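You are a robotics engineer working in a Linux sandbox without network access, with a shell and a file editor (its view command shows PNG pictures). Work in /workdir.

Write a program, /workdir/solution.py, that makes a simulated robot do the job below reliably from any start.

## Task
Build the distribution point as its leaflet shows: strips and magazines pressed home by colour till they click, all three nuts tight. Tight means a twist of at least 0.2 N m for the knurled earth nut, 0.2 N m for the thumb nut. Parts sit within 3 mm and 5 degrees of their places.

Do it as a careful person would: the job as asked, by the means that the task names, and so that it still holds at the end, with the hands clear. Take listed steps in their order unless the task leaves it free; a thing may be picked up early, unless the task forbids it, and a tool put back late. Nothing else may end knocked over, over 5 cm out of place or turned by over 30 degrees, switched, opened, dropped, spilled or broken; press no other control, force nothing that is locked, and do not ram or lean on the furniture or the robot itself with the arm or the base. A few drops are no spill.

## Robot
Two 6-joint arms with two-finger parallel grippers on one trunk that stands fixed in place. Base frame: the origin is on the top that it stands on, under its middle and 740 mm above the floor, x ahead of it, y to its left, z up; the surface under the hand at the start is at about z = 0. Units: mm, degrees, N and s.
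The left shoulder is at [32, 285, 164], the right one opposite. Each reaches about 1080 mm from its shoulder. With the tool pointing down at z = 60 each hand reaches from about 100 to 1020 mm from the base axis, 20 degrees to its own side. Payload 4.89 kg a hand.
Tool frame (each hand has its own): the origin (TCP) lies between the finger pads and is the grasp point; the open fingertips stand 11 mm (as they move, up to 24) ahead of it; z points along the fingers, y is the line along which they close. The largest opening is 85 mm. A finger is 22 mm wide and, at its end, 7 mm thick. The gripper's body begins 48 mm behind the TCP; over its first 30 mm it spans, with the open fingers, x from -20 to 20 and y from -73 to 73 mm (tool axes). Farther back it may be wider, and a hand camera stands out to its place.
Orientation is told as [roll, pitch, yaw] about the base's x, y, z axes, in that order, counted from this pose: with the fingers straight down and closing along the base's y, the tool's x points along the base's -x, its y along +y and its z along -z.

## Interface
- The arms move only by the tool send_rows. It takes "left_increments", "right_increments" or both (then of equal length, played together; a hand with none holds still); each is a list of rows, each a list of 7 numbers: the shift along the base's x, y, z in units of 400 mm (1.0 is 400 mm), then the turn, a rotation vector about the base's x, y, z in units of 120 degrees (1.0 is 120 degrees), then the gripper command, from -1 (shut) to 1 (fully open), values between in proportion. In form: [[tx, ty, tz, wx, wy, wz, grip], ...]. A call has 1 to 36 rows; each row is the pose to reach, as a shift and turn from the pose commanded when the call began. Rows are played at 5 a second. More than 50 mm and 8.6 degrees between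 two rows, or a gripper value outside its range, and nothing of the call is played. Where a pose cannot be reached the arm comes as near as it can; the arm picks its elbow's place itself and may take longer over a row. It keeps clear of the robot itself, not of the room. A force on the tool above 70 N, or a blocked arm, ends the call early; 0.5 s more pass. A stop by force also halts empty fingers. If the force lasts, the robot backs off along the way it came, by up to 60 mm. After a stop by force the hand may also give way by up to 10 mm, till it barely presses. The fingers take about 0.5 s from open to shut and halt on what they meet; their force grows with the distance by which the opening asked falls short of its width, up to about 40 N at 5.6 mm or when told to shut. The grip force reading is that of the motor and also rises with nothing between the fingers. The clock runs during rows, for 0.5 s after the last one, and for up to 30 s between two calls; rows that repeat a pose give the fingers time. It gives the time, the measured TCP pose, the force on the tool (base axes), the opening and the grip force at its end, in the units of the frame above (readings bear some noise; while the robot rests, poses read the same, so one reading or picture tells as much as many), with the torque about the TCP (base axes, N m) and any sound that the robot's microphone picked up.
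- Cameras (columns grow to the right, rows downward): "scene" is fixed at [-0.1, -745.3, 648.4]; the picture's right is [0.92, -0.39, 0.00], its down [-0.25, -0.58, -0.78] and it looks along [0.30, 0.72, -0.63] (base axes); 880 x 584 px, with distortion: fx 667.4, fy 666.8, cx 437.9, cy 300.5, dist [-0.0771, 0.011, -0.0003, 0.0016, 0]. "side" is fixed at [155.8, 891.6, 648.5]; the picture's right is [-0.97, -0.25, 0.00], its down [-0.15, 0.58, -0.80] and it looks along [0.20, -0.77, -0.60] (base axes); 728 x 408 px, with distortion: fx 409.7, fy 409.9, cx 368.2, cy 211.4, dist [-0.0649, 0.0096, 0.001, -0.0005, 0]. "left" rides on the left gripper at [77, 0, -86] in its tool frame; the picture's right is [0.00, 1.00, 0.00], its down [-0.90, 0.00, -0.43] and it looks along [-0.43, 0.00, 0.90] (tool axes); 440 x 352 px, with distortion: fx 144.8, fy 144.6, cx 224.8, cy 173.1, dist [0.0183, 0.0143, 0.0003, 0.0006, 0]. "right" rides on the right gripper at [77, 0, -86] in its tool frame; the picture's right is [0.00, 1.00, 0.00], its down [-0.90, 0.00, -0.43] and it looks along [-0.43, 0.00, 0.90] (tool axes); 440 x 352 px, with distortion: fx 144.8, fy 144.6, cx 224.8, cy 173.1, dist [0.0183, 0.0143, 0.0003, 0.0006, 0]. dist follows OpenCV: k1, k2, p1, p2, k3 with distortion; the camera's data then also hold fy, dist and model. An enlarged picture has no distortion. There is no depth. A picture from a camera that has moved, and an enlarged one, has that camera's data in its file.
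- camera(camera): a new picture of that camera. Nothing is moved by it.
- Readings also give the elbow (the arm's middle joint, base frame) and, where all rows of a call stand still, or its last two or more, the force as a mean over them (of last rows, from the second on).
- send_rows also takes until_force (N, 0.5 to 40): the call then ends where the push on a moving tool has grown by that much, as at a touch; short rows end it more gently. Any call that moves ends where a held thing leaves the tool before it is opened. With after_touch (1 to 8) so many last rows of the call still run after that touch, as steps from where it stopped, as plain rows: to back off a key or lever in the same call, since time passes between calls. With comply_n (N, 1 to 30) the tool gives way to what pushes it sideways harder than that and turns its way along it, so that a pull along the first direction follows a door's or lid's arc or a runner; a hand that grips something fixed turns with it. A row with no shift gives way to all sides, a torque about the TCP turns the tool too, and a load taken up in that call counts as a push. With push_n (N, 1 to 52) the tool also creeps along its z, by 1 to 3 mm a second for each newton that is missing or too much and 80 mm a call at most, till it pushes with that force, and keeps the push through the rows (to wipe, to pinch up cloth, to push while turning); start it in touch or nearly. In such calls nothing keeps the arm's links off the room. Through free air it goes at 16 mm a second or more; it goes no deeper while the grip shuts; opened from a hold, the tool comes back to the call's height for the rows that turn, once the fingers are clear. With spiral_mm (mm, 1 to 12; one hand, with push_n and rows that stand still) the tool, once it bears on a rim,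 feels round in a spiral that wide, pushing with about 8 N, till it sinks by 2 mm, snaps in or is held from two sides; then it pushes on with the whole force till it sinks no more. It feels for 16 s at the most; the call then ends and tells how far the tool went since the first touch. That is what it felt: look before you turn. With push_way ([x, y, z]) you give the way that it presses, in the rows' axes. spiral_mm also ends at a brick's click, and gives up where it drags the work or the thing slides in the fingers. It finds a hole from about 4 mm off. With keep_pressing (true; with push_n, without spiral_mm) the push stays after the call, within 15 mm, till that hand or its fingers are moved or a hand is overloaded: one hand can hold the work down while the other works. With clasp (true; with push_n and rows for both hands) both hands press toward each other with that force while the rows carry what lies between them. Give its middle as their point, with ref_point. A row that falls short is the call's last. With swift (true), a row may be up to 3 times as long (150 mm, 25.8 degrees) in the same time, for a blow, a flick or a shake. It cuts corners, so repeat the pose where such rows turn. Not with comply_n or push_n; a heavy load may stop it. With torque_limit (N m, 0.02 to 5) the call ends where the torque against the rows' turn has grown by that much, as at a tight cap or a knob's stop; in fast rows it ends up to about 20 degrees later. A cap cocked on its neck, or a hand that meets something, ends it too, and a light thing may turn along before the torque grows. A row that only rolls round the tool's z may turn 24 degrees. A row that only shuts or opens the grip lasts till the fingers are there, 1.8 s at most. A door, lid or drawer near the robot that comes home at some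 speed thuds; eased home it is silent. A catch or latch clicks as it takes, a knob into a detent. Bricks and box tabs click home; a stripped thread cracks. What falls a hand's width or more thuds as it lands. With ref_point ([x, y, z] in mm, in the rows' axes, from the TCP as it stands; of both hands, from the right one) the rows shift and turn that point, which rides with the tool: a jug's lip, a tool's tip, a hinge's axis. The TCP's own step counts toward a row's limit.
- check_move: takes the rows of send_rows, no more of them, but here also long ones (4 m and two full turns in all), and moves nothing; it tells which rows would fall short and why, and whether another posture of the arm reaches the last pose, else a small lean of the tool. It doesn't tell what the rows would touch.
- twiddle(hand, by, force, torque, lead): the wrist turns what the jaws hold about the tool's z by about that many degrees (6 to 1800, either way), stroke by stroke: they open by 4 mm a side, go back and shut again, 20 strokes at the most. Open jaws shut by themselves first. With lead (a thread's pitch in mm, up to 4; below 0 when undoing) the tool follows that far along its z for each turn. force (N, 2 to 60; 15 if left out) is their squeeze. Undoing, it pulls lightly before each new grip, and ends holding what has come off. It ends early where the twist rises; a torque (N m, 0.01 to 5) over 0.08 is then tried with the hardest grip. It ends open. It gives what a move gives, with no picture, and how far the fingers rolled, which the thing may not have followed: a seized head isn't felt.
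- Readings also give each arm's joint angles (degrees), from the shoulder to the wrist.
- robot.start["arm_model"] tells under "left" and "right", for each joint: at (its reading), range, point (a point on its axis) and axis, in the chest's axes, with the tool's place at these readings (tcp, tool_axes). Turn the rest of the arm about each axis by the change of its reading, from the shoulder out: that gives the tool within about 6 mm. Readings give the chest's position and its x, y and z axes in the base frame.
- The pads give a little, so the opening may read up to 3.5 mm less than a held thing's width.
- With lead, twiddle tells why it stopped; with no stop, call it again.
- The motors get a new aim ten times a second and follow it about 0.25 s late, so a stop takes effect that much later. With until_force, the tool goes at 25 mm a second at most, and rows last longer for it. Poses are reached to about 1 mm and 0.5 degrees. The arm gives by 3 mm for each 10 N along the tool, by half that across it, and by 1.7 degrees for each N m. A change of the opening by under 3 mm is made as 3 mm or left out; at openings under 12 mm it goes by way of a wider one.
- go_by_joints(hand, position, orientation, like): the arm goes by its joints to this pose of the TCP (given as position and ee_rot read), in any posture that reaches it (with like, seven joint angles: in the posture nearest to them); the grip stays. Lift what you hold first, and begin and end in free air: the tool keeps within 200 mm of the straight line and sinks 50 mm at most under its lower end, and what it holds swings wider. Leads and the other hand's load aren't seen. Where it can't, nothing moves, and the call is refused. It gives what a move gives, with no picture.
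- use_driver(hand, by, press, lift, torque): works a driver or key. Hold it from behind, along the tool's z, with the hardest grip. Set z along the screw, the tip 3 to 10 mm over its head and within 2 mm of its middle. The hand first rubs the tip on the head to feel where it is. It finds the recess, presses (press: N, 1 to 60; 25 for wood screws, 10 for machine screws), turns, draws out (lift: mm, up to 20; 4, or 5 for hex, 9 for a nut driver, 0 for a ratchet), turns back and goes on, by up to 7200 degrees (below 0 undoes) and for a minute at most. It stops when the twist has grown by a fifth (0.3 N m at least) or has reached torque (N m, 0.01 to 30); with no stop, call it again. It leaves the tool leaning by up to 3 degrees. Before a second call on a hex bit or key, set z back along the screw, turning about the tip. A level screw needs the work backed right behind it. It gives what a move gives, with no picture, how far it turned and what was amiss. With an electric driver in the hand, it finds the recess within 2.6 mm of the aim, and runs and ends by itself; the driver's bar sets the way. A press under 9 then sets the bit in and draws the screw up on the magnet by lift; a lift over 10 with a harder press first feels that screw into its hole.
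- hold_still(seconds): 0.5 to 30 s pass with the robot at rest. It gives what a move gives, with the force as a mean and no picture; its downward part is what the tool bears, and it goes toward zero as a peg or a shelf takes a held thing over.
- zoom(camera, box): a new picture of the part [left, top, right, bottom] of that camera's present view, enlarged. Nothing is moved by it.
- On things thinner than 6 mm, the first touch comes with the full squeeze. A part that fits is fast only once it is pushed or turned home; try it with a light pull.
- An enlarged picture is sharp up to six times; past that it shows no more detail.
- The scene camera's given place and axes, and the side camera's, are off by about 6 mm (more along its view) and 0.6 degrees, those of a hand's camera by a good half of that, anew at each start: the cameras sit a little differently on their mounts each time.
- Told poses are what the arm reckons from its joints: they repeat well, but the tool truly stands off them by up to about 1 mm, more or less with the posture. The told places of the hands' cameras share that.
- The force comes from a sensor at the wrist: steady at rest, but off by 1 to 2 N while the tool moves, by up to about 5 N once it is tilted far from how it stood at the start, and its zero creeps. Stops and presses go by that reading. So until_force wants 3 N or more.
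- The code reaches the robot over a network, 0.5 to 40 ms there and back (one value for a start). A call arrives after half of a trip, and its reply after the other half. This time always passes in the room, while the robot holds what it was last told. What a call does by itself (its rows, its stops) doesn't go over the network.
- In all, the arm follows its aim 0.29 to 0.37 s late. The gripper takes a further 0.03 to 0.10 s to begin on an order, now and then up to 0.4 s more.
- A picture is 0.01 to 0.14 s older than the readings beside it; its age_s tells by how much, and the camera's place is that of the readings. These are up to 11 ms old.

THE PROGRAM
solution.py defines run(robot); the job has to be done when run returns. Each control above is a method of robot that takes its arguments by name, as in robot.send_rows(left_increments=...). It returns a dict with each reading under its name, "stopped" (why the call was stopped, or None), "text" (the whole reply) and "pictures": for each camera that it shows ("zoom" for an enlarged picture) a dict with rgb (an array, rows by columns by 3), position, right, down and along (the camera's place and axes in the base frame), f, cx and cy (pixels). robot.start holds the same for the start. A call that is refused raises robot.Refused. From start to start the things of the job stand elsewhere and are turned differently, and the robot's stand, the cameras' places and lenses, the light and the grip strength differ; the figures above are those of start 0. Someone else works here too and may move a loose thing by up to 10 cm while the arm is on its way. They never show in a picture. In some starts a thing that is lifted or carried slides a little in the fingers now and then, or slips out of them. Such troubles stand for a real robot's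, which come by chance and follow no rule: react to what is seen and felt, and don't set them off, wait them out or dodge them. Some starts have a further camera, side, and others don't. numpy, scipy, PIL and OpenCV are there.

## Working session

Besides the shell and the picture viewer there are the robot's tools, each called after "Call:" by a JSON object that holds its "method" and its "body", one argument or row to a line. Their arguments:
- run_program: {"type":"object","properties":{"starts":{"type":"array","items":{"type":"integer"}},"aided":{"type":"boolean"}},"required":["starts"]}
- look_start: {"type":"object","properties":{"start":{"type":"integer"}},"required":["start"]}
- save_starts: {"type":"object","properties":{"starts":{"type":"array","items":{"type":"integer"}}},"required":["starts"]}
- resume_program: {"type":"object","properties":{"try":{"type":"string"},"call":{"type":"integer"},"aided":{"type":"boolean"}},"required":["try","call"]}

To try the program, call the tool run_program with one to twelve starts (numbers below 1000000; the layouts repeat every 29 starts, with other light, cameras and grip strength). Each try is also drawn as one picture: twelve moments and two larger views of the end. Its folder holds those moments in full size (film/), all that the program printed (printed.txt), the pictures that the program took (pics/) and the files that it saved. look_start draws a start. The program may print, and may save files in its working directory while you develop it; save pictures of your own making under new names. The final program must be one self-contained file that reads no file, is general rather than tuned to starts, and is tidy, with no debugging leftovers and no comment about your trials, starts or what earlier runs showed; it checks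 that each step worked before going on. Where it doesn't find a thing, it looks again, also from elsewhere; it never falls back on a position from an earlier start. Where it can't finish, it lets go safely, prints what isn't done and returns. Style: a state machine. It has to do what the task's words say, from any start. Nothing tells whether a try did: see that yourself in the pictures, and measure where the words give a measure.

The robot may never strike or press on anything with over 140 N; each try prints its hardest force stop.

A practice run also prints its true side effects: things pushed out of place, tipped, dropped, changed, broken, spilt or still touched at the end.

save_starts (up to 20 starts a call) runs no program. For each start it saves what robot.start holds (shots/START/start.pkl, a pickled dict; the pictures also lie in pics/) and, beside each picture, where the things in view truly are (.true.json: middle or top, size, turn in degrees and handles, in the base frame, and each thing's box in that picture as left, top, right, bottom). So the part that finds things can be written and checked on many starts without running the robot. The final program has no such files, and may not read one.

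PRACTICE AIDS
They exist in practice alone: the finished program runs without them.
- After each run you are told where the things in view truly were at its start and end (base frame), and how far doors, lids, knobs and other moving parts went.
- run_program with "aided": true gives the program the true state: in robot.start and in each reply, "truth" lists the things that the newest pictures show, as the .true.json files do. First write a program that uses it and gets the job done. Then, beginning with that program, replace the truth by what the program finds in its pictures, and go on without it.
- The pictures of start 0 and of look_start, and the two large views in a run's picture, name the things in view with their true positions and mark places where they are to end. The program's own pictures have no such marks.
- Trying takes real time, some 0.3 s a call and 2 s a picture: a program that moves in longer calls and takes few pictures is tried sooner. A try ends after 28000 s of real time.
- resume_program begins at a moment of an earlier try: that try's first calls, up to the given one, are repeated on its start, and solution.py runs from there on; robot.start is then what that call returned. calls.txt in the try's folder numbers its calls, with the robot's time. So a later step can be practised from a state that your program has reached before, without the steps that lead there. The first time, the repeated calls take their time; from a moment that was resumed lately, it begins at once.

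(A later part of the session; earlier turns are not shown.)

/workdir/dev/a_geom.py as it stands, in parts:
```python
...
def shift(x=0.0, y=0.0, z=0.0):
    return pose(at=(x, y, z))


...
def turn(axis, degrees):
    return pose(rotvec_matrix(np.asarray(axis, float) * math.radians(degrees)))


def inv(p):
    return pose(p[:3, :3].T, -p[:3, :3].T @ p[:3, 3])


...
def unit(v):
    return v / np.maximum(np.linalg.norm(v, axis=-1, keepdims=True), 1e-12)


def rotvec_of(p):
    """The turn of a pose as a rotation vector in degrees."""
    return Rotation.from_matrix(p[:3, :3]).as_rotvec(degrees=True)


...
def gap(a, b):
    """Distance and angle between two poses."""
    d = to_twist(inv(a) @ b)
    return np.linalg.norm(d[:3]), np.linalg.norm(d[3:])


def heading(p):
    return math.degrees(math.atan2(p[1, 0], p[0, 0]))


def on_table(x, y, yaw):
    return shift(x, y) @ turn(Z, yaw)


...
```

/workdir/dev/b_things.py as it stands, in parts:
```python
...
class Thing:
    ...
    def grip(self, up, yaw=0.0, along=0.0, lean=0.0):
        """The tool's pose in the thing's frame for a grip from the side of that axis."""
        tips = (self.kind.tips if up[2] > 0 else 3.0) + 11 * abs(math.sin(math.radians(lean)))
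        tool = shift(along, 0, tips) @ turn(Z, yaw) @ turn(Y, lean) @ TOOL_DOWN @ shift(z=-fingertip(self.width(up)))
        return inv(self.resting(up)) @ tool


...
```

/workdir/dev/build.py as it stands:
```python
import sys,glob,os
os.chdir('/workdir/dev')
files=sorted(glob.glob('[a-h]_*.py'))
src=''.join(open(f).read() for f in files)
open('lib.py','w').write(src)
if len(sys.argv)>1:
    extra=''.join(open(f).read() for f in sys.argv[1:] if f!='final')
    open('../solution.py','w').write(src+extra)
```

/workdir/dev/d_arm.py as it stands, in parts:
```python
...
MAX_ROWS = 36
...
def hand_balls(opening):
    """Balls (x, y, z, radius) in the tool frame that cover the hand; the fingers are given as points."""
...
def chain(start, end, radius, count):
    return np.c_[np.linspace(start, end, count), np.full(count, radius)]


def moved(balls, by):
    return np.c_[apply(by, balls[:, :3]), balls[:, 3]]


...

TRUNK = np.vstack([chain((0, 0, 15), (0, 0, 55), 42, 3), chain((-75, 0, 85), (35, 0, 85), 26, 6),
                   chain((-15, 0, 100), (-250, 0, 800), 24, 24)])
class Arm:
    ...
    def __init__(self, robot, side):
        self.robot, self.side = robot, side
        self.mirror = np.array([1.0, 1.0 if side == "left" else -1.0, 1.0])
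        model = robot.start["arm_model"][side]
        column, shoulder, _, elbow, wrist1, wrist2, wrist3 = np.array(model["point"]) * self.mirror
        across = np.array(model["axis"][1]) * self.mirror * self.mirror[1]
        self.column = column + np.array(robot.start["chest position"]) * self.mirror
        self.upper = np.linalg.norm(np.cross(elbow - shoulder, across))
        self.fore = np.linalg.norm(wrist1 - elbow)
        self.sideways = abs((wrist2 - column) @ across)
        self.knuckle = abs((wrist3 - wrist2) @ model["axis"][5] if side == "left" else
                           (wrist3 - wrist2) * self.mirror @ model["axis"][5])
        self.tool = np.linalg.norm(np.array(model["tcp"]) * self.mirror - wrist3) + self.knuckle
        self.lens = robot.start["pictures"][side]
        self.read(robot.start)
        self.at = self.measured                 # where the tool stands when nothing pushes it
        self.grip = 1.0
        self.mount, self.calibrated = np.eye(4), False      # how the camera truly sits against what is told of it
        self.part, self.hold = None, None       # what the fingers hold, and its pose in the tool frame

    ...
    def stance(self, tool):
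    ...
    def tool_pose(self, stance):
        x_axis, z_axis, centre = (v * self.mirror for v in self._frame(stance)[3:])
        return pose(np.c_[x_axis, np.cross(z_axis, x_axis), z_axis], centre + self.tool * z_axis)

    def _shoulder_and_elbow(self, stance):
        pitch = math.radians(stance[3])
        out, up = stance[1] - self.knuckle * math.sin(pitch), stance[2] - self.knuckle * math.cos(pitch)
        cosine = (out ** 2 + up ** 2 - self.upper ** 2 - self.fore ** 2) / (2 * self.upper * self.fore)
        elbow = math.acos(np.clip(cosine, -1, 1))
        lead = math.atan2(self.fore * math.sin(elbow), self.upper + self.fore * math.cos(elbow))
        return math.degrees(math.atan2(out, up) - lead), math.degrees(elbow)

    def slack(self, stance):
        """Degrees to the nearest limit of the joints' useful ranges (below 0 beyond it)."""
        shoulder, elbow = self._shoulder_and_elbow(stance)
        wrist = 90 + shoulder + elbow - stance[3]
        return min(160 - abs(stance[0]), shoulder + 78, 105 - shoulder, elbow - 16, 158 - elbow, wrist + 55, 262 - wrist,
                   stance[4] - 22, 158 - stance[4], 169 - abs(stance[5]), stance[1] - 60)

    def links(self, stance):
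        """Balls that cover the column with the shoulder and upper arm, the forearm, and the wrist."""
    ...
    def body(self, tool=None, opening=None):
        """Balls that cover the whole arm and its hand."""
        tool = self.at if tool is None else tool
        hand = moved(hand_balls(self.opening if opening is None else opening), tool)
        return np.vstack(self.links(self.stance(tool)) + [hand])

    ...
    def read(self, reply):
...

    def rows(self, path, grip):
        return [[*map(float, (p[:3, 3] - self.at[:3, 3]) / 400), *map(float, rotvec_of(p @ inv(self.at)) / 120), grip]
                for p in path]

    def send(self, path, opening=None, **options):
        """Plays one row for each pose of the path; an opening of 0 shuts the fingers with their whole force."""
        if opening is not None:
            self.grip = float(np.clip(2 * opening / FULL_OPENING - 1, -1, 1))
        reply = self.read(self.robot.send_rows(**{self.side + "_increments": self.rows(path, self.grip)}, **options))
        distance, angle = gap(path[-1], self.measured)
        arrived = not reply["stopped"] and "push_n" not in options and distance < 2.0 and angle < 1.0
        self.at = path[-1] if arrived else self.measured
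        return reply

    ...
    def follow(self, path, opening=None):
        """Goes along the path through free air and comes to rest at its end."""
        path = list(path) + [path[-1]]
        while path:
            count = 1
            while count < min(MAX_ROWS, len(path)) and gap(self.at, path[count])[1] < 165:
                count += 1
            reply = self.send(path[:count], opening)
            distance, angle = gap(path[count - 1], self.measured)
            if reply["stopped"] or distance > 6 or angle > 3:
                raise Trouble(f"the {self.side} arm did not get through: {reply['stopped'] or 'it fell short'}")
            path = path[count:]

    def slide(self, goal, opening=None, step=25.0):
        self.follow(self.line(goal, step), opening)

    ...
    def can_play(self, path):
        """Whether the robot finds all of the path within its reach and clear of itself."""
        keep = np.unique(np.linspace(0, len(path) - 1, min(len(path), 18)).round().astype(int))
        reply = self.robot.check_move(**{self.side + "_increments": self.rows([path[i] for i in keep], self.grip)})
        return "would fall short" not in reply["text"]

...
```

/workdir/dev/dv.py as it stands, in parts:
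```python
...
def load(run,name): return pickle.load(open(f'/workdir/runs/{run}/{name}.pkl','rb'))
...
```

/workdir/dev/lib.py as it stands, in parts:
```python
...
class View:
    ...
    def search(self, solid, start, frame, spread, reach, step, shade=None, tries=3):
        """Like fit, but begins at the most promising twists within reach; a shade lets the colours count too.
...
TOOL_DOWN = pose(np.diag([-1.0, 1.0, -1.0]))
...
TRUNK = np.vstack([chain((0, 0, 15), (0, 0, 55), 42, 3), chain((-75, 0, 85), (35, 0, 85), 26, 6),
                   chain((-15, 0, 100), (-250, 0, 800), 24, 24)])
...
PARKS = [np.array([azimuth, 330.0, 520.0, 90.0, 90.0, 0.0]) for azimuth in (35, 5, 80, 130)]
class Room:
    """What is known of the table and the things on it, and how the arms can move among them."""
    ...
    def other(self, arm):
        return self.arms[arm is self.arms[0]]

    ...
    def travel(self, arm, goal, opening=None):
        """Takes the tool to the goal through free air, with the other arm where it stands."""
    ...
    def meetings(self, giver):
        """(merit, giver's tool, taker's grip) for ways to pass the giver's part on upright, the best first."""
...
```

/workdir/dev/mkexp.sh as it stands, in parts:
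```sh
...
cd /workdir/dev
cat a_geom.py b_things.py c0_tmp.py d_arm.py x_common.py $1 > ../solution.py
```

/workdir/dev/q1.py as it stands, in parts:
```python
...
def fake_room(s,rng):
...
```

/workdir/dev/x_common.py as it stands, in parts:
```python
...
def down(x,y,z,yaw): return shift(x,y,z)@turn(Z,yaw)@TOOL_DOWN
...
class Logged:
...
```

```bash
cd /workdir/dev && cat > x8.py <<'EOF'

def run(robot):
    robot=Logged(robot); room=Room(robot); R,L=room.arms; out=[]
    def probe(A,tag,poses):
        end=A.stance(poses[0]); mid=end.copy(); mid[2]=400
        lead=[A.tool_pose(s) for s in np.linspace(A.stance(A.at),mid,5)[1:]]
        path=lead+poses
        r=robot.check_move(**{A.side+'_increments':A.rows(path,2*36/85.3-1)})
        out.append((tag,A.side,path,room.other(A).at,room.other(A).opening,r['text']))
        pickle.dump(out,open('probes.pkl','wb'))
    for A in (L,R): A.slide(shift(z=450-A.at[2,3])@A.at,step=45)
    for A in (L,R): room.travel(A,A.tool_pose(PARKS[0]),36)
    def radial(cx,cy,bearing,d0,yaw,z=30):
        u=np.array([math.cos(math.radians(bearing)),math.sin(math.radians(bearing))])
        return [down(*(np.array([cx,cy])+u*(d0-5*k)),z,yaw) for k in range(30)]
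    for yaw in range(0,360,30):
        for z in (30,140):
            P=radial(60,-420,0,285,yaw,z)
            if max(abs(R.stance(p)[5]) for p in P)<170 and np.ptp([R.stance(p)[5] for p in P])<180: probe(R,('self',yaw,z),P)
        for b in (-45,0):
            P=radial(0,0,b,205,yaw)
            if max(abs(R.stance(p)[5]) for p in P)<170: probe(R,('trunk',yaw,b),P)
    for k in (0,1,3):
        room.travel(R,R.tool_pose(PARKS[k]))
        for yaw in range(0,360,45):
            P=radial(60,-420,30,245,yaw)
            if max(abs(L.stance(p)[5]) for p in P)<170: probe(L,('other',yaw,k),P)
    room.travel(R,R.tool_pose(PARKS[0]))
    part=room.parts[4]
    for gy in (0,180):
        R.part,R.hold=part,inv(part.grip(Y,gy,38))
        Mt=room.meetings(R); given=Mt[0][1]; at=given@R.hold; R.part=R.hold=None
        room.travel(R,given,32)
        for yaw in (0,180):
            P=[at@part.grip(Z,yaw,38-s) for s in np.arange(110,21,-3)]
            if max(abs(L.stance(p)[5]) for p in P)<170: probe(L,('hands',gy,yaw),P)
EOF
python3 build.py x_common.py x8.py
```

```text
(no output)
```

Call:
{"method": "run_program", "body": {
  "starts": [0]
}}

```text
start 0: the program crashed; ended at 25 s after 80 calls; force stops 0; side effects: none; picture: runs/016_start0/film.png
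truly, at the start (base frame, mm): distribution case middle [280.0, 115.0, 49.0], turned -90.0 degrees; cable grommet middle [413.0, -28.0, 10.0], turned -111.0 degrees; cable grommet middle [428.0, -139.0, 10.0], turned -69.0 degrees; earth bar middle [351.0, -311.0, 6.0], turned -60.0 degrees; case cover middle [280.0, 391.0, 38.0], turned 147.0 degrees; terminal strip middle [329.0, -95.0, 16.0], turned -98.0 degrees; arrester magazine middle [201.0, -259.0, 14.0], turned 9.0 degrees; terminal strip middle [124.0, -95.0, 10.0], turned 31.0 degrees; arrester magazine middle [295.0, -198.0, 14.0], turned 12.0 degrees; terminal strip middle [254.0, -92.0, 16.0], turned -90.0 degrees; arrester magazine middle [250.0, -378.0, 11.0], turned 160.0 degrees; knurled earth nut middle [445.0, 23.0, 8.0], turned -93.0 degrees; thumb nut middle [445.0, 139.0, 8.0], turned 150.0 degrees; thumb nut middle [420.0, 85.0, 8.0], turned -108.0 degrees; distribution point leaflet middle [588.0, 117.0, 133.0], turned -90.0 degrees
truly, at the end (base frame, mm): distribution case middle [280.0, 115.0, 49.0], turned -90.0 degrees; cable grommet middle [413.0, -28.0, 10.0], turned -111.0 degrees; cable grommet middle [428.0, -139.0, 10.0], turned -69.0 degrees; earth bar middle [351.0, -311.0, 6.0], turned -60.0 degrees; case cover middle [280.0, 391.0, 38.0], turned 147.0 degrees; terminal strip middle [329.0, -95.0, 16.0], turned -98.0 degrees; arrester magazine middle [201.0, -259.0, 14.0], turned 9.0 degrees; terminal strip middle [124.0, -95.0, 10.0], turned 31.0 degrees; arrester magazine middle [295.0, -198.0, 14.0], turned 12.0 degrees; terminal strip middle [254.0, -92.0, 16.0], turned -90.0 degrees; arrester magazine middle [250.0, -378.0, 11.0], turned 160.0 degrees; knurled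 earth nut middle [445.0, 23.0, 8.0], turned -93.0 degrees; thumb nut middle [445.0, 139.0, 8.0], turned 150.0 degrees; thumb nut middle [420.0, 85.0, 8.0], turned -108.0 degrees
Traceback (most recent call last):
  File "solution.py", line 1170, in run
    Mt=room.meetings(R); given=Mt[0][1]; at=given@R.hold; R.part=R.hold=None
  File "solution.py", line 1052, in meetings
    cost += abs(taker.stance(taken)[5]) / 120 + 5 * (not self.seat_options(taker, part, inv(grip)))
                                                         ~~~~~~~~~~~~~~~~~^^^^^^^^^^^^^^^^^^^^^^^^
  File "solution.py", line 992, in seat_options
    tool = self.case.pose @ part.seat @ turn(Z, yaw) @ inv(hold)
           ~~~~~~~~~~~~~~~^~~~~~~~~~~
ValueError: matmul: Input operand 0 does not have enough dimensions (has 0, gufunc core with signature (n?,k),(k,m?)->(n?,m?) requires 1)
```

```bash
cd /workdir/dev && cat > q2.py <<'EOF'
from q1 import *
import re
R=fake_room(0,np.random.default_rng(0)); A={a.side:a for a in R.arms}
out=pickle.load(open(sys.argv[1],'rb')); print(out[0][-1][:900])
for tag,side,path,oat,oop,text in out:
    a=A[side]; m=re.search(r'rows? (\d+)',text)
    if 'would fall short' not in text or not m: k=len(path)-1; note='ALL OK'
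    else: k=int(m.group(1))-1; note=text[:0]+' '.join(re.findall(r'\(([^)]*)\)|: ([^;.]*)',text)[0])[:50]
    T=path[k]; st=a.stance(T); inner,fore,wrist=a.links(st); hand=moved(hand_balls(36),T); ob=R.other(a).body(oat,round(oop))
    def g(x,y): 
        d=np.linalg.norm(x[:,None,:3]-y[:,:3],axis=2)-x[:,3:]-y[:,3]; i,j=np.unravel_index(d.argmin(),d.shape); return '%.0f(%d,%d)'%(d.min(),i,j)
    outer=np.vstack([hand,wrist])
    print(tag,'row',k,T[:2,3].round(),'slack %.0f'%a.slack(st),{'self':g(outer,inner),'trunk':g(outer,TRUNK)}.get(tag[0],g(outer,ob)),note)
print([(i,tuple(b.round().astype(int).tolist())) for i,b in enumerate(hand_balls(36)) if b[3]>0])
EOF
python3 q2.py ../runs/016_start0/probes.pkl
```

```text
right hand would fall short: row 14, 15, 16, 17, 18, 19, 20, 21, 22, 23, 24, 25, 26, 27, 28, 29, 30, 31, 32, 33, 34 (row 14: the arm would meet the robot's body; short by 8.0 mm and 0.0 degrees; no clear posture reaches the last pose from here; it does with the tool turned by [0.0, 30.0, 0.0] degrees about the base axes)
('self', 0, 30) row 13 [ 300. -420.] slack -2 24(85,9)  row 14, 15, 16, 17, 18, 19, 20, 21, 22, 23, 24, 2
('self', 0, 140) row 21 [ 260. -420.] slack 9 34(77,6)  row 22, 23, 24, 25, 26, 27, 28, 29, 30, 31, 32, 3
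('trunk', 0, -45) row 30 [ 53. -53.] slack 16 -17(32,8)  row 31, 32, 33, 34 (row 31: the arm would meet th
('trunk', 0, 0) row 24 [105.   0.] slack 24 -2(77,10)  row 25, 26, 27, 28, 29, 30, 31, 32, 33, 34 (row 2
('self', 30, 30) row 13 [ 300. -420.] slack -2 24(85,9)  row 14, 15, 16, 17, 18, 19, 20, 21, 22, 23, 24, 2
('self', 30, 140) row 21 [ 260. -420.] slack 9 31(32,7)  row 22, 23, 24, 25, 26, 27, 28, 29, 30, 31, 32, 3
('trunk', 30, -45) row 27 [ 64. -64.] slack 14 -15(32,8)  row 28, 29, 30, 31, 32, 33, 34 (row 28: the arm w
('trunk', 30, 0) row 31 [70.  0.] slack 23 -10(34,8)  row 32, 33, 34 (row 32: the arm would meet the ro
('self', 60, 30) row 13 [ 300. -420.] slack -2 24(85,9)  row 14, 15, 16, 17, 18, 19, 20, 21, 22, 23, 24, 2
('self', 60, 140) row 21 [ 260. -420.] slack 9 32(32,7)  row 22, 23, 24, 25, 26, 27, 28, 29, 30, 31, 32, 3
('trunk', 60, -45) row 27 [ 64. -64.] slack 14 -5(32,2)  row 28, 29, 30, 31, 32, 33, 34 (row 28: the arm w
('trunk', 60, 0) row 28 [85.  0.] slack 24 -9(32,8)  row 29, 30, 31, 32, 33, 34 (row 29: the arm would
('self', 90, 30) row 13 [ 300. -420.] slack -2 24(85,9)  row 14, 15, 16, 17, 18, 19, 20, 21, 22, 23, 24, 2
('self', 90, 140) row 21 [ 260. -420.] slack 9 41(32,6)  row 22, 23, 24, 25, 26, 27, 28, 29, 30, 31, 32, 3
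('trunk', 90, -45) row 30 [ 53. -53.] slack 16 2(31,2)  row 31, 32, 33, 34 (row 31: the arm would meet th
('trunk', 90, 0) row 27 [90.  0.] slack 24 -28(32,8)  row 28, 29, 30, 31, 32, 33, 34 (row 28: the arm w
('trunk', 120, -45) row 32 [ 46. -46.] slack 17 3(35,2)  row 33, 34 (row 33: the arm would meet the robot'
('trunk', 120, 0) row 28 [85.  0.] slack 24 -9(32,8)  row 29, 30, 31, 32, 33, 34 (row 29: the arm would
('trunk', 150, -45) row 3 [ 145. -145.] slack 41 208(79,17)  row 4, 5, 6, 7, 8, 9, 10, 11, 12, 13, 14, 15, 16,
('trunk', 150, 0) row 3 [205.   0.] slack 56 227(4,13)  row 4, 5, 6, 7, 8, 9, 10, 11, 12, 13, 14, 15, 16,
('self', 180, 30) row 13 [ 300. -420.] slack -2 24(85,9)  row 14, 15, 16, 17, 18, 19, 20, 21, 22, 23, 24, 2
('self', 180, 140) row 21 [ 260. -420.] slack 9 47(69,7)  row 22, 23, 24, 25, 26, 27, 28, 29, 30, 31, 32, 3
('trunk', 180, -45) row 3 [ 145. -145.] slack 34 213(41,13)  row 4, 5, 6, 7, 8, 9, 10, 11, 12, 13, 14, 15, 16,
('trunk', 180, 0) row 3 [205.   0.] slack 42 227(79,17)  row 4, 5, 6, 7, 8, 9, 10, 11, 12, 13, 14, 15, 16,
('self', 210, 30) row 12 [ 305. -420.] slack -1 28(85,9)  row 13, 14, 15, 16, 17, 18, 19, 20, 21, 22, 23, 2
('self', 210, 140) row 21 [ 260. -420.] slack 9 31(69,7)  row 22, 23, 24, 25, 26, 27, 28, 29, 30, 31, 32, 3
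('trunk', 210, -45) row 2 [ 251. -183.] slack 45 319(85,22)  row 3, 4, 5, 6, 7, 8, 9, 10, 11, 12, 13, 14, 15, 
('trunk', 210, 0) row 2 [332. -98.] slack 52 355(85,21)  row 3, 4, 5, 6, 7, 8, 9, 10, 11, 12, 13, 14, 15, 
('self', 240, 30) row 12 [ 305. -420.] slack -1 28(85,9)  row 13, 14, 15, 16, 17, 18, 19, 20, 21, 22, 23, 2
('self', 240, 140) row 21 [ 260. -420.] slack 9 32(69,7)  row 22, 23, 24, 25, 26, 27, 28, 29, 30, 31, 32, 3
('self', 270, 30) row 12 [ 305. -420.] slack -1 28(85,9)  row 13, 14, 15, 16, 17, 18, 19, 20, 21, 22, 23, 2
('self', 270, 140) row 21 [ 260. -420.] slack 9 41(69,6)  row 22, 23, 24, 25, 26, 27, 28, 29, 30, 31, 32, 3
('trunk', 270, -45) row 30 [ 53. -53.] slack 9 2(68,2)  row 31, 32, 33, 34 (row 31: the arm would meet th
('trunk', 270, 0) row 27 [90.  0.] slack 12 -28(69,8)  row 28, 29, 30, 31, 32, 33, 34 (row 28: the arm w
('self', 300, 30) row 12 [ 305. -420.] slack -1 28(85,9)  row 13, 14, 15, 16, 17, 18, 19, 20, 21, 22, 23, 2
('self', 300, 140) row 21 [ 260. -420.] slack 9 21(77,7)  row 22, 23, 24, 25, 26, 27, 28, 29, 30, 31, 32, 3
('trunk', 300, -45) row 26 [ 67. -67.] slack 13 0(77,8)  row 27, 28, 29, 30, 31, 32, 33, 34 (row 27: the a
('trunk', 300, 0) row 28 [85.  0.] slack 24 -9(69,8)  row 29, 30, 31, 32, 33, 34 (row 29: the arm would
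('self', 330, 30) row 12 [ 305. -420.] slack -1 28(85,9)  row 13, 14, 15, 16, 17, 18, 19, 20, 21, 22, 23, 2
('self', 330, 140) row 21 [ 260. -420.] slack 9 21(77,6)  row 22, 23, 24, 25, 26, 27, 28, 29, 30, 31, 32, 3
('trunk', 330, -45) row 24 [ 74. -74.] slack 12 -6(77,10)  row 25, 26, 27, 28, 29, 30, 31, 32, 33, 34 (row 2
('trunk', 330, 0) row 31 [70.  0.] slack 23 -10(71,8)  row 32, 33, 34 (row 32: the arm would meet the ro
('other', 0, 0) row 4 [ 272. -298.] slack 60 -32(77,7)  row 5, 6, 7, 8, 9, 10, 11, 12, 13, 14, 15, 16, 17
('other', 45, 0) row 4 [ 272. -298.] slack 60 9(77,7)  row 5, 6, 7, 8, 9, 10, 11, 12, 13, 14, 15, 16, 17
('other', 90, 0) row 4 [ 272. -298.] slack 16 13(33,7)  row 5, 6, 7, 8, 9, 10, 11, 12, 13, 14, 15, 16, 17
('other', 135, 0) row 2 [472. -81.] slack 48 305(33,74)  row 3, 4, 5, 6, 7, 8, 9, 10, 11, 12, 13, 14, 15, 
('other', 180, 0) row 3 [ 272. -297.] slack 30 87(89,34)  row 4, 5, 6, 7, 8, 9, 10, 11, 12, 13, 14, 15, 16,
('other', 225, 0) row 4 [ 272. -298.] slack 60 20(80,7)  row 5, 6, 7, 8, 9, 10, 11, 12, 13, 14, 15, 16, 17
('other', 270, 0) row 4 [ 272. -298.] slack 60 13(70,7)  row 5, 6, 7, 8, 9, 10, 11, 12, 13, 14, 15, 16, 17
('other', 315, 0) row 4 [ 272. -298.] slack 60 11(77,7)  row 5, 6, 7, 8, 9, 10, 11, 12, 13, 14, 15, 16, 17
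('other', 0, 1) row 3 [ 272. -297.] slack 30 -20(90,118)  row 4, 5, 6, 7, 8, 9, 10, 11, 12, 13, 14, 15, 16,
('other', 45, 1) row 3 [ 272. -297.] slack 30 -20(90,118)  row 4, 5, 6, 7, 8, 9, 10, 11, 12, 13, 14, 15, 16,
('other', 90, 1) row 3 [ 272. -297.] slack 16 -20(90,118)  row 4, 5, 6, 7, 8, 9, 10, 11, 12, 13, 14, 15, 16,
('other', 135, 1) row 2 [472. -81.] slack 48 132(91,74)  row 3, 4, 5, 6, 7, 8, 9, 10, 11, 12, 13, 14, 15, 
('other', 180, 1) row 3 [ 272. -297.] slack 30 -20(90,118)  row 4, 5, 6, 7, 8, 9, 10, 11, 12, 13, 14, 15, 16,
('other', 225, 1) row 3 [ 272. -297.] slack 30 -20(90,118)  row 4, 5, 6, 7, 8, 9, 10, 11, 12, 13, 14, 15, 16,
('other', 270, 1) row 3 [ 272. -297.] slack 30 -20(90,118)  row 4, 5, 6, 7, 8, 9, 10, 11, 12, 13, 14, 15, 16,
('other', 315, 1) row 3 [ 272. -297.] slack 30 -20(90,118)  row 4, 5, 6, 7, 8, 9, 10, 11, 12, 13, 14, 15, 16,
('other', 0, 3) row 3 [ 272. -297.] slack 30 -15(88,18)  row 4, 5, 6, 7, 8, 9, 10, 11, 12, 13, 14, 15, 16,
('other', 45, 3) row 3 [ 272. -297.] slack 30 -15(88,18)  row 4, 5, 6, 7, 8, 9, 10, 11, 12, 13, 14, 15, 16,
('other', 90, 3) row 3 [ 272. -297.] slack 16 -15(88,18)  row 4, 5, 6, 7, 8, 9, 10, 11, 12, 13, 14, 15, 16,
('other', 135, 3) row 2 [472. -81.] slack 48 275(80,18)  row 3, 4, 5, 6, 7, 8, 9, 10, 11, 12, 13, 14, 15, 
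('other', 180, 3) row 3 [ 272. -297.] slack 30 -15(88,18)  row 4, 5, 6, 7, 8, 9, 10, 11, 12, 13, 14, 15, 16,
('other', 225, 3) row 3 [ 272. -297.] slack 30 -15(88,18)  row 4, 5, 6, 7, 8, 9, 10, 11, 12, 13, 14, 15, 16,
('other', 270, 3) row 3 [ 272. -297.] slack 30 -15(88,18)  row 4, 5, 6, 7, 8, 9, 10, 11, 12, 13, 14, 15, 16,
('other', 315, 3) row 3 [ 272. -297.] slack 30 -15(88,18)  row 4, 5, 6, 7, 8, 9, 10, 11, 12, 13, 14, 15, 16,
[(30, (0, 25, -19, 13)), (31, (0, 40, -27, 11)), (32, (0, 51, -46, 11)), (33, (0, 59, -80, 13)), (34, (9, 21, -39, 11)), (35, (-9, 21, -39, 11)), (36, (0, 22, -80, 21)), (67, (0, -25, -19, 13)), (68, (0, -40, -27, 11)), (69, (0, -51, -46, 11)), (70, (0, -59, -80, 13)), (71, (9, -21, -39, 11)), (72, (-9, -21, -39, 11)), (73, (0, -22, -80, 21)), (74, (0, 0, -68, 20)), (75, (0, 0, -115, 41)), (76, (0, 0, -145, 41)), (77, (84, 0, -104, 24)), (78, (55, 0, -118, 12)), (79, (-44, 0, -104, 20)), (80, (-44, 0, -122, 20))]
```

```bash
cd /workdir/dev && cat > q3.py <<'EOF'
from q1 import *
import re
R=fake_room(0,np.random.default_rng(0)); A={a.side:a for a in R.arms}
out=pickle.load(open(sys.argv[1],'rb'))
def g(x,y): 
    d=np.linalg.norm(x[:,None,:3]-y[:,:3],axis=2)-x[:,3:]-y[:,3]; i,j=np.unravel_index(d.argmin(),d.shape); return '%.0f(%d,%d)'%(d.min(),i,j)
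for tag,side,path,oat,oop,text in out:
    if tag in [('self',0,30),('self',0,140),('self',210,30),('trunk',150,-45),('trunk',180,0),('trunk',210,0),('other',135,0),('other',180,0),('other',225,0),('other',45,1)]:
        a=A[side]; k=int(re.search(r'rows? (\d+)',text).group(1))-1
        for j in (k-1,k):
            st=a.stance(path[j]); inner,fore,wrist=a.links(st)
            print(tag,j,st,np.round(a._shoulder_and_elbow(st)),'inner-trunk',g(inner,TRUNK),'wrist-inner',g(wrist,inner),'fore-inner',g(fore[4:],inner[:13]))
        print('   ',text[text.index('('):][:200])
print(R.arms[0].tool_pose(PARKS[0]),heading(R.arms[0].tool_pose(PARKS[0])@inv(TOOL_DOWN)))
m=R.arms[0].robot.start['arm_model']; print(m['right']['range'],m['right']['at'],R.arms[0].stance(R.arms[0].at)); print(m['left']['range'],m['left']['at'],R.arms[1].stance(R.arms[1].at))
EOF
python3 q3.py ../runs/016_start0/probes.pkl; grep -A1 send_rows ../runs/016_start0/log.txt | cut -c1-420 | tail -12
```

```text
('self', 0, 30) 12 [ 33.12 205.23 108.2   90.    90.   -33.12] [-23. 159.] inner-trunk 177(17,22) wrist-inner 28(4,9) fore-inner 34(4,3)
('self', 0, 30) 13 [ 33.9  199.23 108.2   90.    90.   -33.9 ] [-25. 160.] inner-trunk 167(17,22) wrist-inner 24(4,9) fore-inner 30(4,3)
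    (row 14: the arm would meet the robot's body; short by 8.0 mm and 0.0 degrees; no clear posture reaches the last pose from here; it does with the tool turned by [0.0, 30.0, 0.0] degrees about the base
('self', 0, 140) 20 [ 40.77 155.28 218.2   90.    90.   -40.77] [-52. 148.] inner-trunk 11(17,19) wrist-inner 100(4,10) fore-inner 79(0,12)
('self', 0, 140) 21 [ 42.01 148.61 218.2   90.    90.   -42.01] [-54. 149.] inner-trunk 1(17,19) wrist-inner 99(4,10) fore-inner 78(0,12)
    (row 22: the arm would meet the robot's body; short by 3.0 mm and 0.0 degrees; no clear posture reaches the last pose from here; it does with the tool turned by [-21.0, 21.0, 0.0] degrees about the ba
('trunk', 150, -45) 2 [-25.07 273.69 430.    90.    90.   -78.68] [-30. 111.] inner-trunk 203(7,11) wrist-inner 256(4,14) fore-inner 172(0,12)
('trunk', 150, -45) 3 [ -45.09  254.92  400.     90.     90.   -104.91] [-33. 117.] inner-trunk 231(7,11) wrist-inner 240(4,13) fore-inner 157(0,12)
    (row 4: joint 6 at its end (1 is at the shoulder); short by 29.0 mm and 74.0 degrees; no clear posture reaches the last pose from here)
('trunk', 180, 0) 2 [-31.3  400.33 430.    90.    90.   -94.95] [-12. 100.] inner-trunk 209(7,11) wrist-inner 271(4,17) fore-inner 199(0,12)
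('trunk', 180, 0) 3 [ -53.4   423.77  400.     90.     90.   -126.6 ] [ -9. 102.] inner-trunk 248(7,11) wrist-inner 271(4,17) fore-inner 195(0,12)
    (row 4: joint 6 at its end (1 is at the shoulder); short by 29.0 mm and 54.0 degrees; no clear posture reaches the last pose from here)
('self', 210, 30) 11 [ 32.37 211.17 108.2   90.    90.   117.63] [-21. 159.] inner-trunk 186(17,22) wrist-inner 32(4,9) fore-inner 38(4,3)
('self', 210, 30) 12 [ 33.12 205.23 108.2   90.    90.   116.88] [-23. 159.] inner-trunk 177(17,22) wrist-inner 28(4,9) fore-inner 34(4,3)
    (row 13: the arm would meet the robot's body; short by 3.0 mm and 0.0 degrees; no clear posture reaches the last pose from here; it does with the tool turned by [-29.0, 8.0, 0.0] degrees about the bas
('trunk', 210, 0) 1 [ -9.2  376.89 460.    90.    90.   -78.3 ] [-15.  98.] inner-trunk 194(7,2) wrist-inner 271(4,17) fore-inner 205(0,12)
('trunk', 210, 0) 2 [ -31.3   400.33  430.     90.     90.   -117.45] [-12. 100.] inner-trunk 209(7,11) wrist-inner 271(4,17) fore-inner 199(0,12)
    (row 3: joint 6 at its end (1 is at the shoulder); short by 34.0 mm and 62.0 degrees; no clear posture reaches the last pose from here)
('other', 135, 0) 1 [-14.1  533.03 460.    90.    90.   -80.9 ] [ 6. 79.] inner-trunk 195(7,2) wrist-inner 271(4,17) fore-inner 248(0,12)
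('other', 135, 0) 2 [ -38.65  634.54  430.     90.     90.   -121.35] [20. 66.] inner-trunk 219(11,15) wrist-inner 271(4,17) fore-inner 273(0,12)
    (row 3: joint 6 at its end (1 is at the shoulder); short by 51.0 mm and 59.0 degrees; no clear posture reaches the last pose from here)
('other', 180, 0) 2 [-38.65 634.54 430.    90.    90.   -87.6 ] [20. 66.] inner-trunk 219(11,15) wrist-inner 271(4,17) fore-inner 273(0,12)
('other', 180, 0) 3 [ -63.2   736.06  400.     90.     90.   -116.8 ] [36. 46.] inner-trunk 141(17,21) wrist-inner 271(4,17) fore-inner 304(0,12)
    (row 4: joint 6 at its end (1 is at the shoulder); short by 62.0 mm and 64.0 degrees; no clear posture reaches the last pose from here)
('other', 225, 0) 3 [-63.2  736.06 400.    90.    90.   -71.8 ] [36. 46.] inner-trunk 141(17,21) wrist-inner 271(4,17) fore-inner 304(0,12)
('other', 225, 0) 4 [-63.2  736.06 107.99  90.    90.   -71.8 ] [44. 76.] inner-trunk 125(17,19) wrist-inner 274(4,17) fore-inner 254(0,12)
    (row 5: the arm would meet the other arm; short by 53.0 mm and 0.0 degrees; no clear posture reaches the last pose from here)
('other', 45, 1) 2 [-38.65 634.54 430.    90.    90.    81.15] [20. 66.] inner-trunk 219(11,15) wrist-inner 271(4,17) fore-inner 273(0,12)
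('other', 45, 1) 3 [-63.2  736.06 400.    90.    90.   108.2 ] [36. 46.] inner-trunk 141(17,21) wrist-inner 271(4,17) fore-inner 304(0,12)
    (row 4: the arm would meet the other arm; short by 60.0 mm and 0.0 degrees; no clear posture reaches the last pose from here)
[[  -0.82    0.57    0.    407.08]
 [   0.57    0.82    0.   -499.61]
 [  -0.      0.     -1.    441.8 ]
 [   0.      0.      0.      1.  ]] -35.0
[[-170.0, 170.0], [-95.0, 112.0], [0.0, 0.0], [2.0, 164.0], [-66.0, 273.0], [-170.0, 170.0], [-175.0, 175.0]] [0.49, -4.14, 0.0, 104.99, 100.85, 89.95, 0.49] [ -0.53 454.46 350.2   90.    90.     0.53]
[[-170.0, 170.0], [-95.0, 112.0], [0.0, 0.0], [2.0, 164.0], [-66.0, 273.0], [-170.0, 170.0], [-175.0, 175.0]] [11.61, 2.15, 0.0, 82.99, 85.18, 89.98, 11.68] [-11.62 507.05 458.19  90.    90.    11.72]
--
#50 send_rows {'right_increments': '3 rows, last [0.0, 0.0, 0.0, 0.0, 0.0, 0.0, -0.16]'} real 0.8
    time_s: 12.3; position: [407.5, -499.6, 441.9]; ee_rot: [0.1, -0.1, -34.9]; force: [0.4, 0.2, 0.2]; mean force: [0.18, 0.33, 0.06]; moment: [-0.05, 0.07, 0.02]; width: 35.7; finger_force: 0.1; joint angles: [-35.1, -19.7, 0.0, 91.9, 72.3, 89.9, -0.2]
--
#60 send_rows {'right_increments': '7 rows, last [-6.76, 184.24, 0.0, 0.0, -0.0, 30.0, -0.16]'} real 1.4
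    time_s: 14.8; position: [399.9, -315.3, 441.4]; ee_rot: [0.0, -0.2, -5.1]; force: [0.1, -0.7, -0.2]; moment: [0.09, 0.02, 0.02]; width: 35.7; finger_force: 0.0; joint angles: [-5.0, -19.9, 0.0, 92.1, 72.4, 90.0, 0.1]
--
#70 send_rows {'right_increments': '21 rows, last [-449.89, -443.65, 0.0, 0.0, -0.0, -125.0, -0.16]'} real 3.6
    time_s: 20.2; position: [-49.5, -758.9, 442.2]; ee_rot: [-0.2, 0.1, -129.9]; force: [0.3, -0.5, 0.1]; moment: [0.07, 0.05, 0.01]; width: 35.7; finger_force: 0.0; joint angles: [-129.9, -19.6, 0.0, 91.7, 72.1, 90.2, 0.0]
--
#80 send_rows {'right_increments': '17 rows, last [456.65, 259.41, 0.0, 0.0, 0.0, 95.0, -0.16]'} real 2.7
    time_s: 24.7; position: [406.6, -499.2, 441.7]; ee_rot: [0.1, -0.2, -34.8]; force: [-0.2, -0.6, 0.0]; moment: [0.07, -0.04, 0.02]; width: 35.7; finger_force: 0.1; joint angles: [-35.1, -19.9, 0.0, 92.1, 72.3, 89.9, -0.3]
```

```bash
cd /workdir/dev && python3 - <<'EOF'
s=open('d_arm.py').read()
a=s.index('    def rows(self'); b=s.index('    def send(self')
s=s[:a]+'''    def rows(self, path):
        """The path as rows; their rotation vectors run on steadily past half a turn."""
        rows, last = [], np.zeros(3)
        for tool in path:
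            turned = rotvec_of(tool @ inv(self.at))
            last = min(turned, turned - 360 * unit(turned), key=lambda option: np.linalg.norm(option - last))
            rows.append([*map(float, (tool[:3, 3] - self.at[:3, 3]) / 400), *map(float, last / 120), self.grip])
        return rows

'''+s[b:]
s=s.replace('self.rows(path, self.grip)','self.rows(path)').replace('self.rows([path[i] for i in keep], self.grip)','self.rows([path[i] for i in keep])')
s=s.replace('''            count = 1
            while count < min(MAX_ROWS, len(path)) and gap(self.at, path[count])[1] < 165:
                count += 1
''','''            turns = 120 * np.array(self.rows(path[:MAX_ROWS]))[:, 3:6]
            playable = (np.linalg.norm(np.diff(turns, axis=0), axis=1) < 8.4) & (np.linalg.norm(turns[1:], axis=1) < 170)
            count = 1 + int(np.cumprod(playable).sum())
''')
s=s.replace('chain((-75, 0, 85), (35, 0, 85), 26, 6)','chain((-75, 0, 80), (0, 0, 80), 22, 5)').replace('chain((0, 0, 15), (0, 0, 55), 42, 3)','chain((0, 0, 10), (0, 0, 40), 42, 3)')
s=s.replace('min(len(path), 18)','min(len(path), 30)')
open('d_arm.py','w').write(s)
EOF
cat > x8.py <<'EOF'

def run(robot):
    robot=Logged(robot); room=Room(robot); R,L=room.arms; out=[]; room.case.pose=on_table(280,115,-90)
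    def probe(A,tag,poses):
        end=A.stance(poses[0]); mid=end.copy(); mid[2]=400
        lead=[A.tool_pose(s) for s in np.linspace(A.stance(A.at),mid,5)[1:]]
        path=lead+poses
        r=robot.check_move(**{A.side+'_increments':A.rows(path)})
        out.append((tag,A.side,path,room.other(A).at,room.other(A).opening,r['text']))
        pickle.dump(out,open('probes.pkl','wb'))
    for A in (L,R): A.slide(shift(z=450-A.at[2,3])@A.at,step=45)
    for A in (L,R): room.travel(A,A.tool_pose(PARKS[0]),36)
    def radial(cx,cy,bearing,d0,yaw,z=30,step=5):
        u=np.array([math.cos(math.radians(bearing)),math.sin(math.radians(bearing))])
        return [down(*(np.array([cx,cy])+u*(d0-step*k)),z,yaw) for k in range(30)]
    part=room.parts[4]
    for gy in (0,180):
        R.part,R.hold=part,inv(part.grip(Y,gy,38))
        Mt=room.meetings(R); given=Mt[0][1]; at=given@R.hold; R.part=R.hold=None
        room.travel(R,given,32)
        for yaw in (0,180):
            P=[at@part.grip(Z,yaw,38-s) for s in np.arange(110,21,-3)]
            if max(abs(L.stance(p)[5]) for p in P)<170: probe(L,('hands',gy,yaw),P)
    for az in (35,90,155):
        room.travel(R,R.tool_pose(np.array([az,330,520,90,90,0.])))
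        for yaw in range(0,360,45):
            P=radial(60,-420,35,365,yaw,step=8)
            if max(abs(L.stance(p)[5]) for p in P)<170: probe(L,('other',yaw,az),P)
EOF
python3 build.py x_common.py x8.py
```

```text
(no output)
```

Call:
{"method": "run_program", "body": {
  "starts": [0]
}}

```text
start 0: the program ran to its end; ended at 35 s after 43 calls; force stops 0; side effects: none; picture: runs/017_start0/film.png
truly, at the start (base frame, mm): distribution case middle [280.0, 115.0, 49.0], turned -90.0 degrees; cable grommet middle [413.0, -28.0, 10.0], turned -111.0 degrees; cable grommet middle [428.0, -139.0, 10.0], turned -69.0 degrees; earth bar middle [351.0, -311.0, 6.0], turned -60.0 degrees; case cover middle [280.0, 391.0, 38.0], turned 147.0 degrees; terminal strip middle [329.0, -95.0, 16.0], turned -98.0 degrees; arrester magazine middle [201.0, -259.0, 14.0], turned 9.0 degrees; terminal strip middle [124.0, -95.0, 10.0], turned 31.0 degrees; arrester magazine middle [295.0, -198.0, 14.0], turned 12.0 degrees; terminal strip middle [254.0, -92.0, 16.0], turned -90.0 degrees; arrester magazine middle [250.0, -378.0, 11.0], turned 160.0 degrees; knurled earth nut middle [445.0, 23.0, 8.0], turned -93.0 degrees; thumb nut middle [445.0, 139.0, 8.0], turned 150.0 degrees; thumb nut middle [420.0, 85.0, 8.0], turned -108.0 degrees; distribution point leaflet middle [588.0, 117.0, 133.0], turned -90.0 degrees
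truly, at the end (base frame, mm): distribution case middle [280.0, 115.0, 49.0], turned -90.0 degrees; cable grommet middle [413.0, -28.0, 10.0], turned -111.0 degrees; cable grommet middle [428.0, -139.0, 10.0], turned -69.0 degrees; earth bar middle [351.0, -311.0, 6.0], turned -60.0 degrees; case cover middle [280.0, 391.0, 38.0], turned 147.0 degrees; terminal strip middle [329.0, -95.0, 16.0], turned -98.0 degrees; arrester magazine middle [201.0, -259.0, 14.0], turned 9.0 degrees; terminal strip middle [124.0, -95.0, 10.0], turned 31.0 degrees; arrester magazine middle [295.0, -198.0, 14.0], turned 12.0 degrees; terminal strip middle [254.0, -92.0, 16.0], turned -90.0 degrees; arrester magazine middle [250.0, -378.0, 11.0], turned 160.0 degrees; knurled earth nut middle [445.0, 23.0, 8.0], turned -93.0 degrees; thumb nut middle [445.0, 139.0, 8.0], turned 150.0 degrees; thumb nut middle [420.0, 85.0, 8.0], turned -108.0 degrees
truly, parts that move: white kit box right back ear turns from 90 (shut) to 0 (open) degrees: 0 at the start, 0 to 0 on the way, 0 at the end; white kit box right lid wing turns from 90 (shut) to 0 (open) degrees: 0 at the start, 0 to 0 on the way, 0 at the end
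```

```bash
cd /workdir/dev && sed -i 's/^    else: k=int.*/    else: k=int(m.group(1))-1; note=text[text.index("("):][:75]/; s/; print(out\[0\]\[-1\]\[:900\])//; $d' q2.py && python3 q2.py ../runs/017_start0/probes.pkl
```

```text
('hands', 0, 0) row 33 [315.  19.] slack 15 0(30,108) ALL OK
('hands', 0, 180) row 33 [315.  19.] slack 25 0(67,108) ALL OK
('hands', 180, 0) row 33 [315.  19.] slack 15 0(30,71) ALL OK
('hands', 180, 180) row 33 [315.  19.] slack 25 0(67,71) ALL OK
('other', 0, 35) row 14 [ 293. -257.] slack 65 -2(77,7) (row 15: the arm would meet the other arm; short by 11.0 mm and 0.0 degrees
('other', 45, 35) row 14 [ 293. -257.] slack 64 11(77,7) (row 15: the arm would meet the other arm; short by 7.0 mm and 0.0 degrees;
('other', 90, 35) row 19 [ 261. -279.] slack 16 7(33,7) (row 20: the arm would meet the other arm; short by 9.0 mm and 0.0 degrees;
('other', 180, 35) row 18 [ 267. -275.] slack 52 2(80,7) (row 19: the arm would meet the other arm; short by 8.0 mm and 0.0 degrees;
('other', 225, 35) row 18 [ 267. -275.] slack 63 11(80,7) (row 19: the arm would meet the other arm; short by 6.0 mm and 0.0 degrees;
('other', 270, 35) row 19 [ 261. -279.] slack 63 7(70,7) (row 20: the arm would meet the other arm; short by 9.0 mm and 0.0 degrees;
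('other', 315, 35) row 20 [ 254. -284.] slack 63 9(76,7) (row 21: the arm would meet the other arm; short by 10.0 mm and 0.0 degrees
('other', 0, 90) row 22 [ 241. -293.] slack 62 -7(89,11) (row 23: the arm would meet the other arm; short by 9.0 mm and 0.0 degrees;
('other', 45, 90) row 18 [ 267. -275.] slack 61 6(77,7) (row 19: the arm would meet the other arm; short by 10.0 mm and 0.0 degrees
('other', 90, 90) row 19 [ 261. -279.] slack 16 -2(77,7) (row 20: the arm would meet the other arm; short by 9.0 mm and 0.0 degrees;
('other', 180, 90) row 22 [ 241. -293.] slack 54 -7(89,11) (row 23: the arm would meet the other arm; short by 10.0 mm and 0.0 degrees
('other', 225, 90) row 21 [ 248. -289.] slack 63 0(89,11) (row 22: the arm would meet the other arm; short by 3.0 mm and 0.0 degrees;
('other', 270, 90) row 21 [ 248. -289.] slack 63 0(89,11) (row 22: the arm would meet the other arm; short by 4.0 mm and 0.0 degrees;
('other', 315, 90) row 22 [ 241. -293.] slack 62 -7(89,11) (row 23: the arm would meet the other arm; short by 9.0 mm and 0.0 degrees;
('other', 0, 155) row 32 [ 176. -339.] slack 55 -5(77,2) (row 33: the arm would meet the other arm; short by 7.0 mm and 0.0 degrees;
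('other', 45, 155) row 28 [ 202. -321.] slack 55 0(77,2) (row 29: the arm would meet the other arm; short by 4.0 mm and 0.0 degrees;
('other', 90, 155) row 31 [ 182. -335.] slack 8 26(33,2) (row 32: the arm would meet the robot's body; short by 6.0 mm and 0.0 degre
('other', 180, 155) row 33 [ 169. -344.] slack 54 13(79,2) ALL OK
('other', 225, 155) row 33 [ 169. -344.] slack 54 3(79,2) ALL OK
('other', 270, 155) row 31 [ 182. -335.] slack 56 26(70,2) (row 32: the arm would meet the robot's body; short by 5.0 mm and 0.0 degre
('other', 315, 155) row 31 [ 182. -335.] slack 56 12(70,2) (row 32: the arm would meet the robot's body; short by 8.0 mm and 0.0 degre
```

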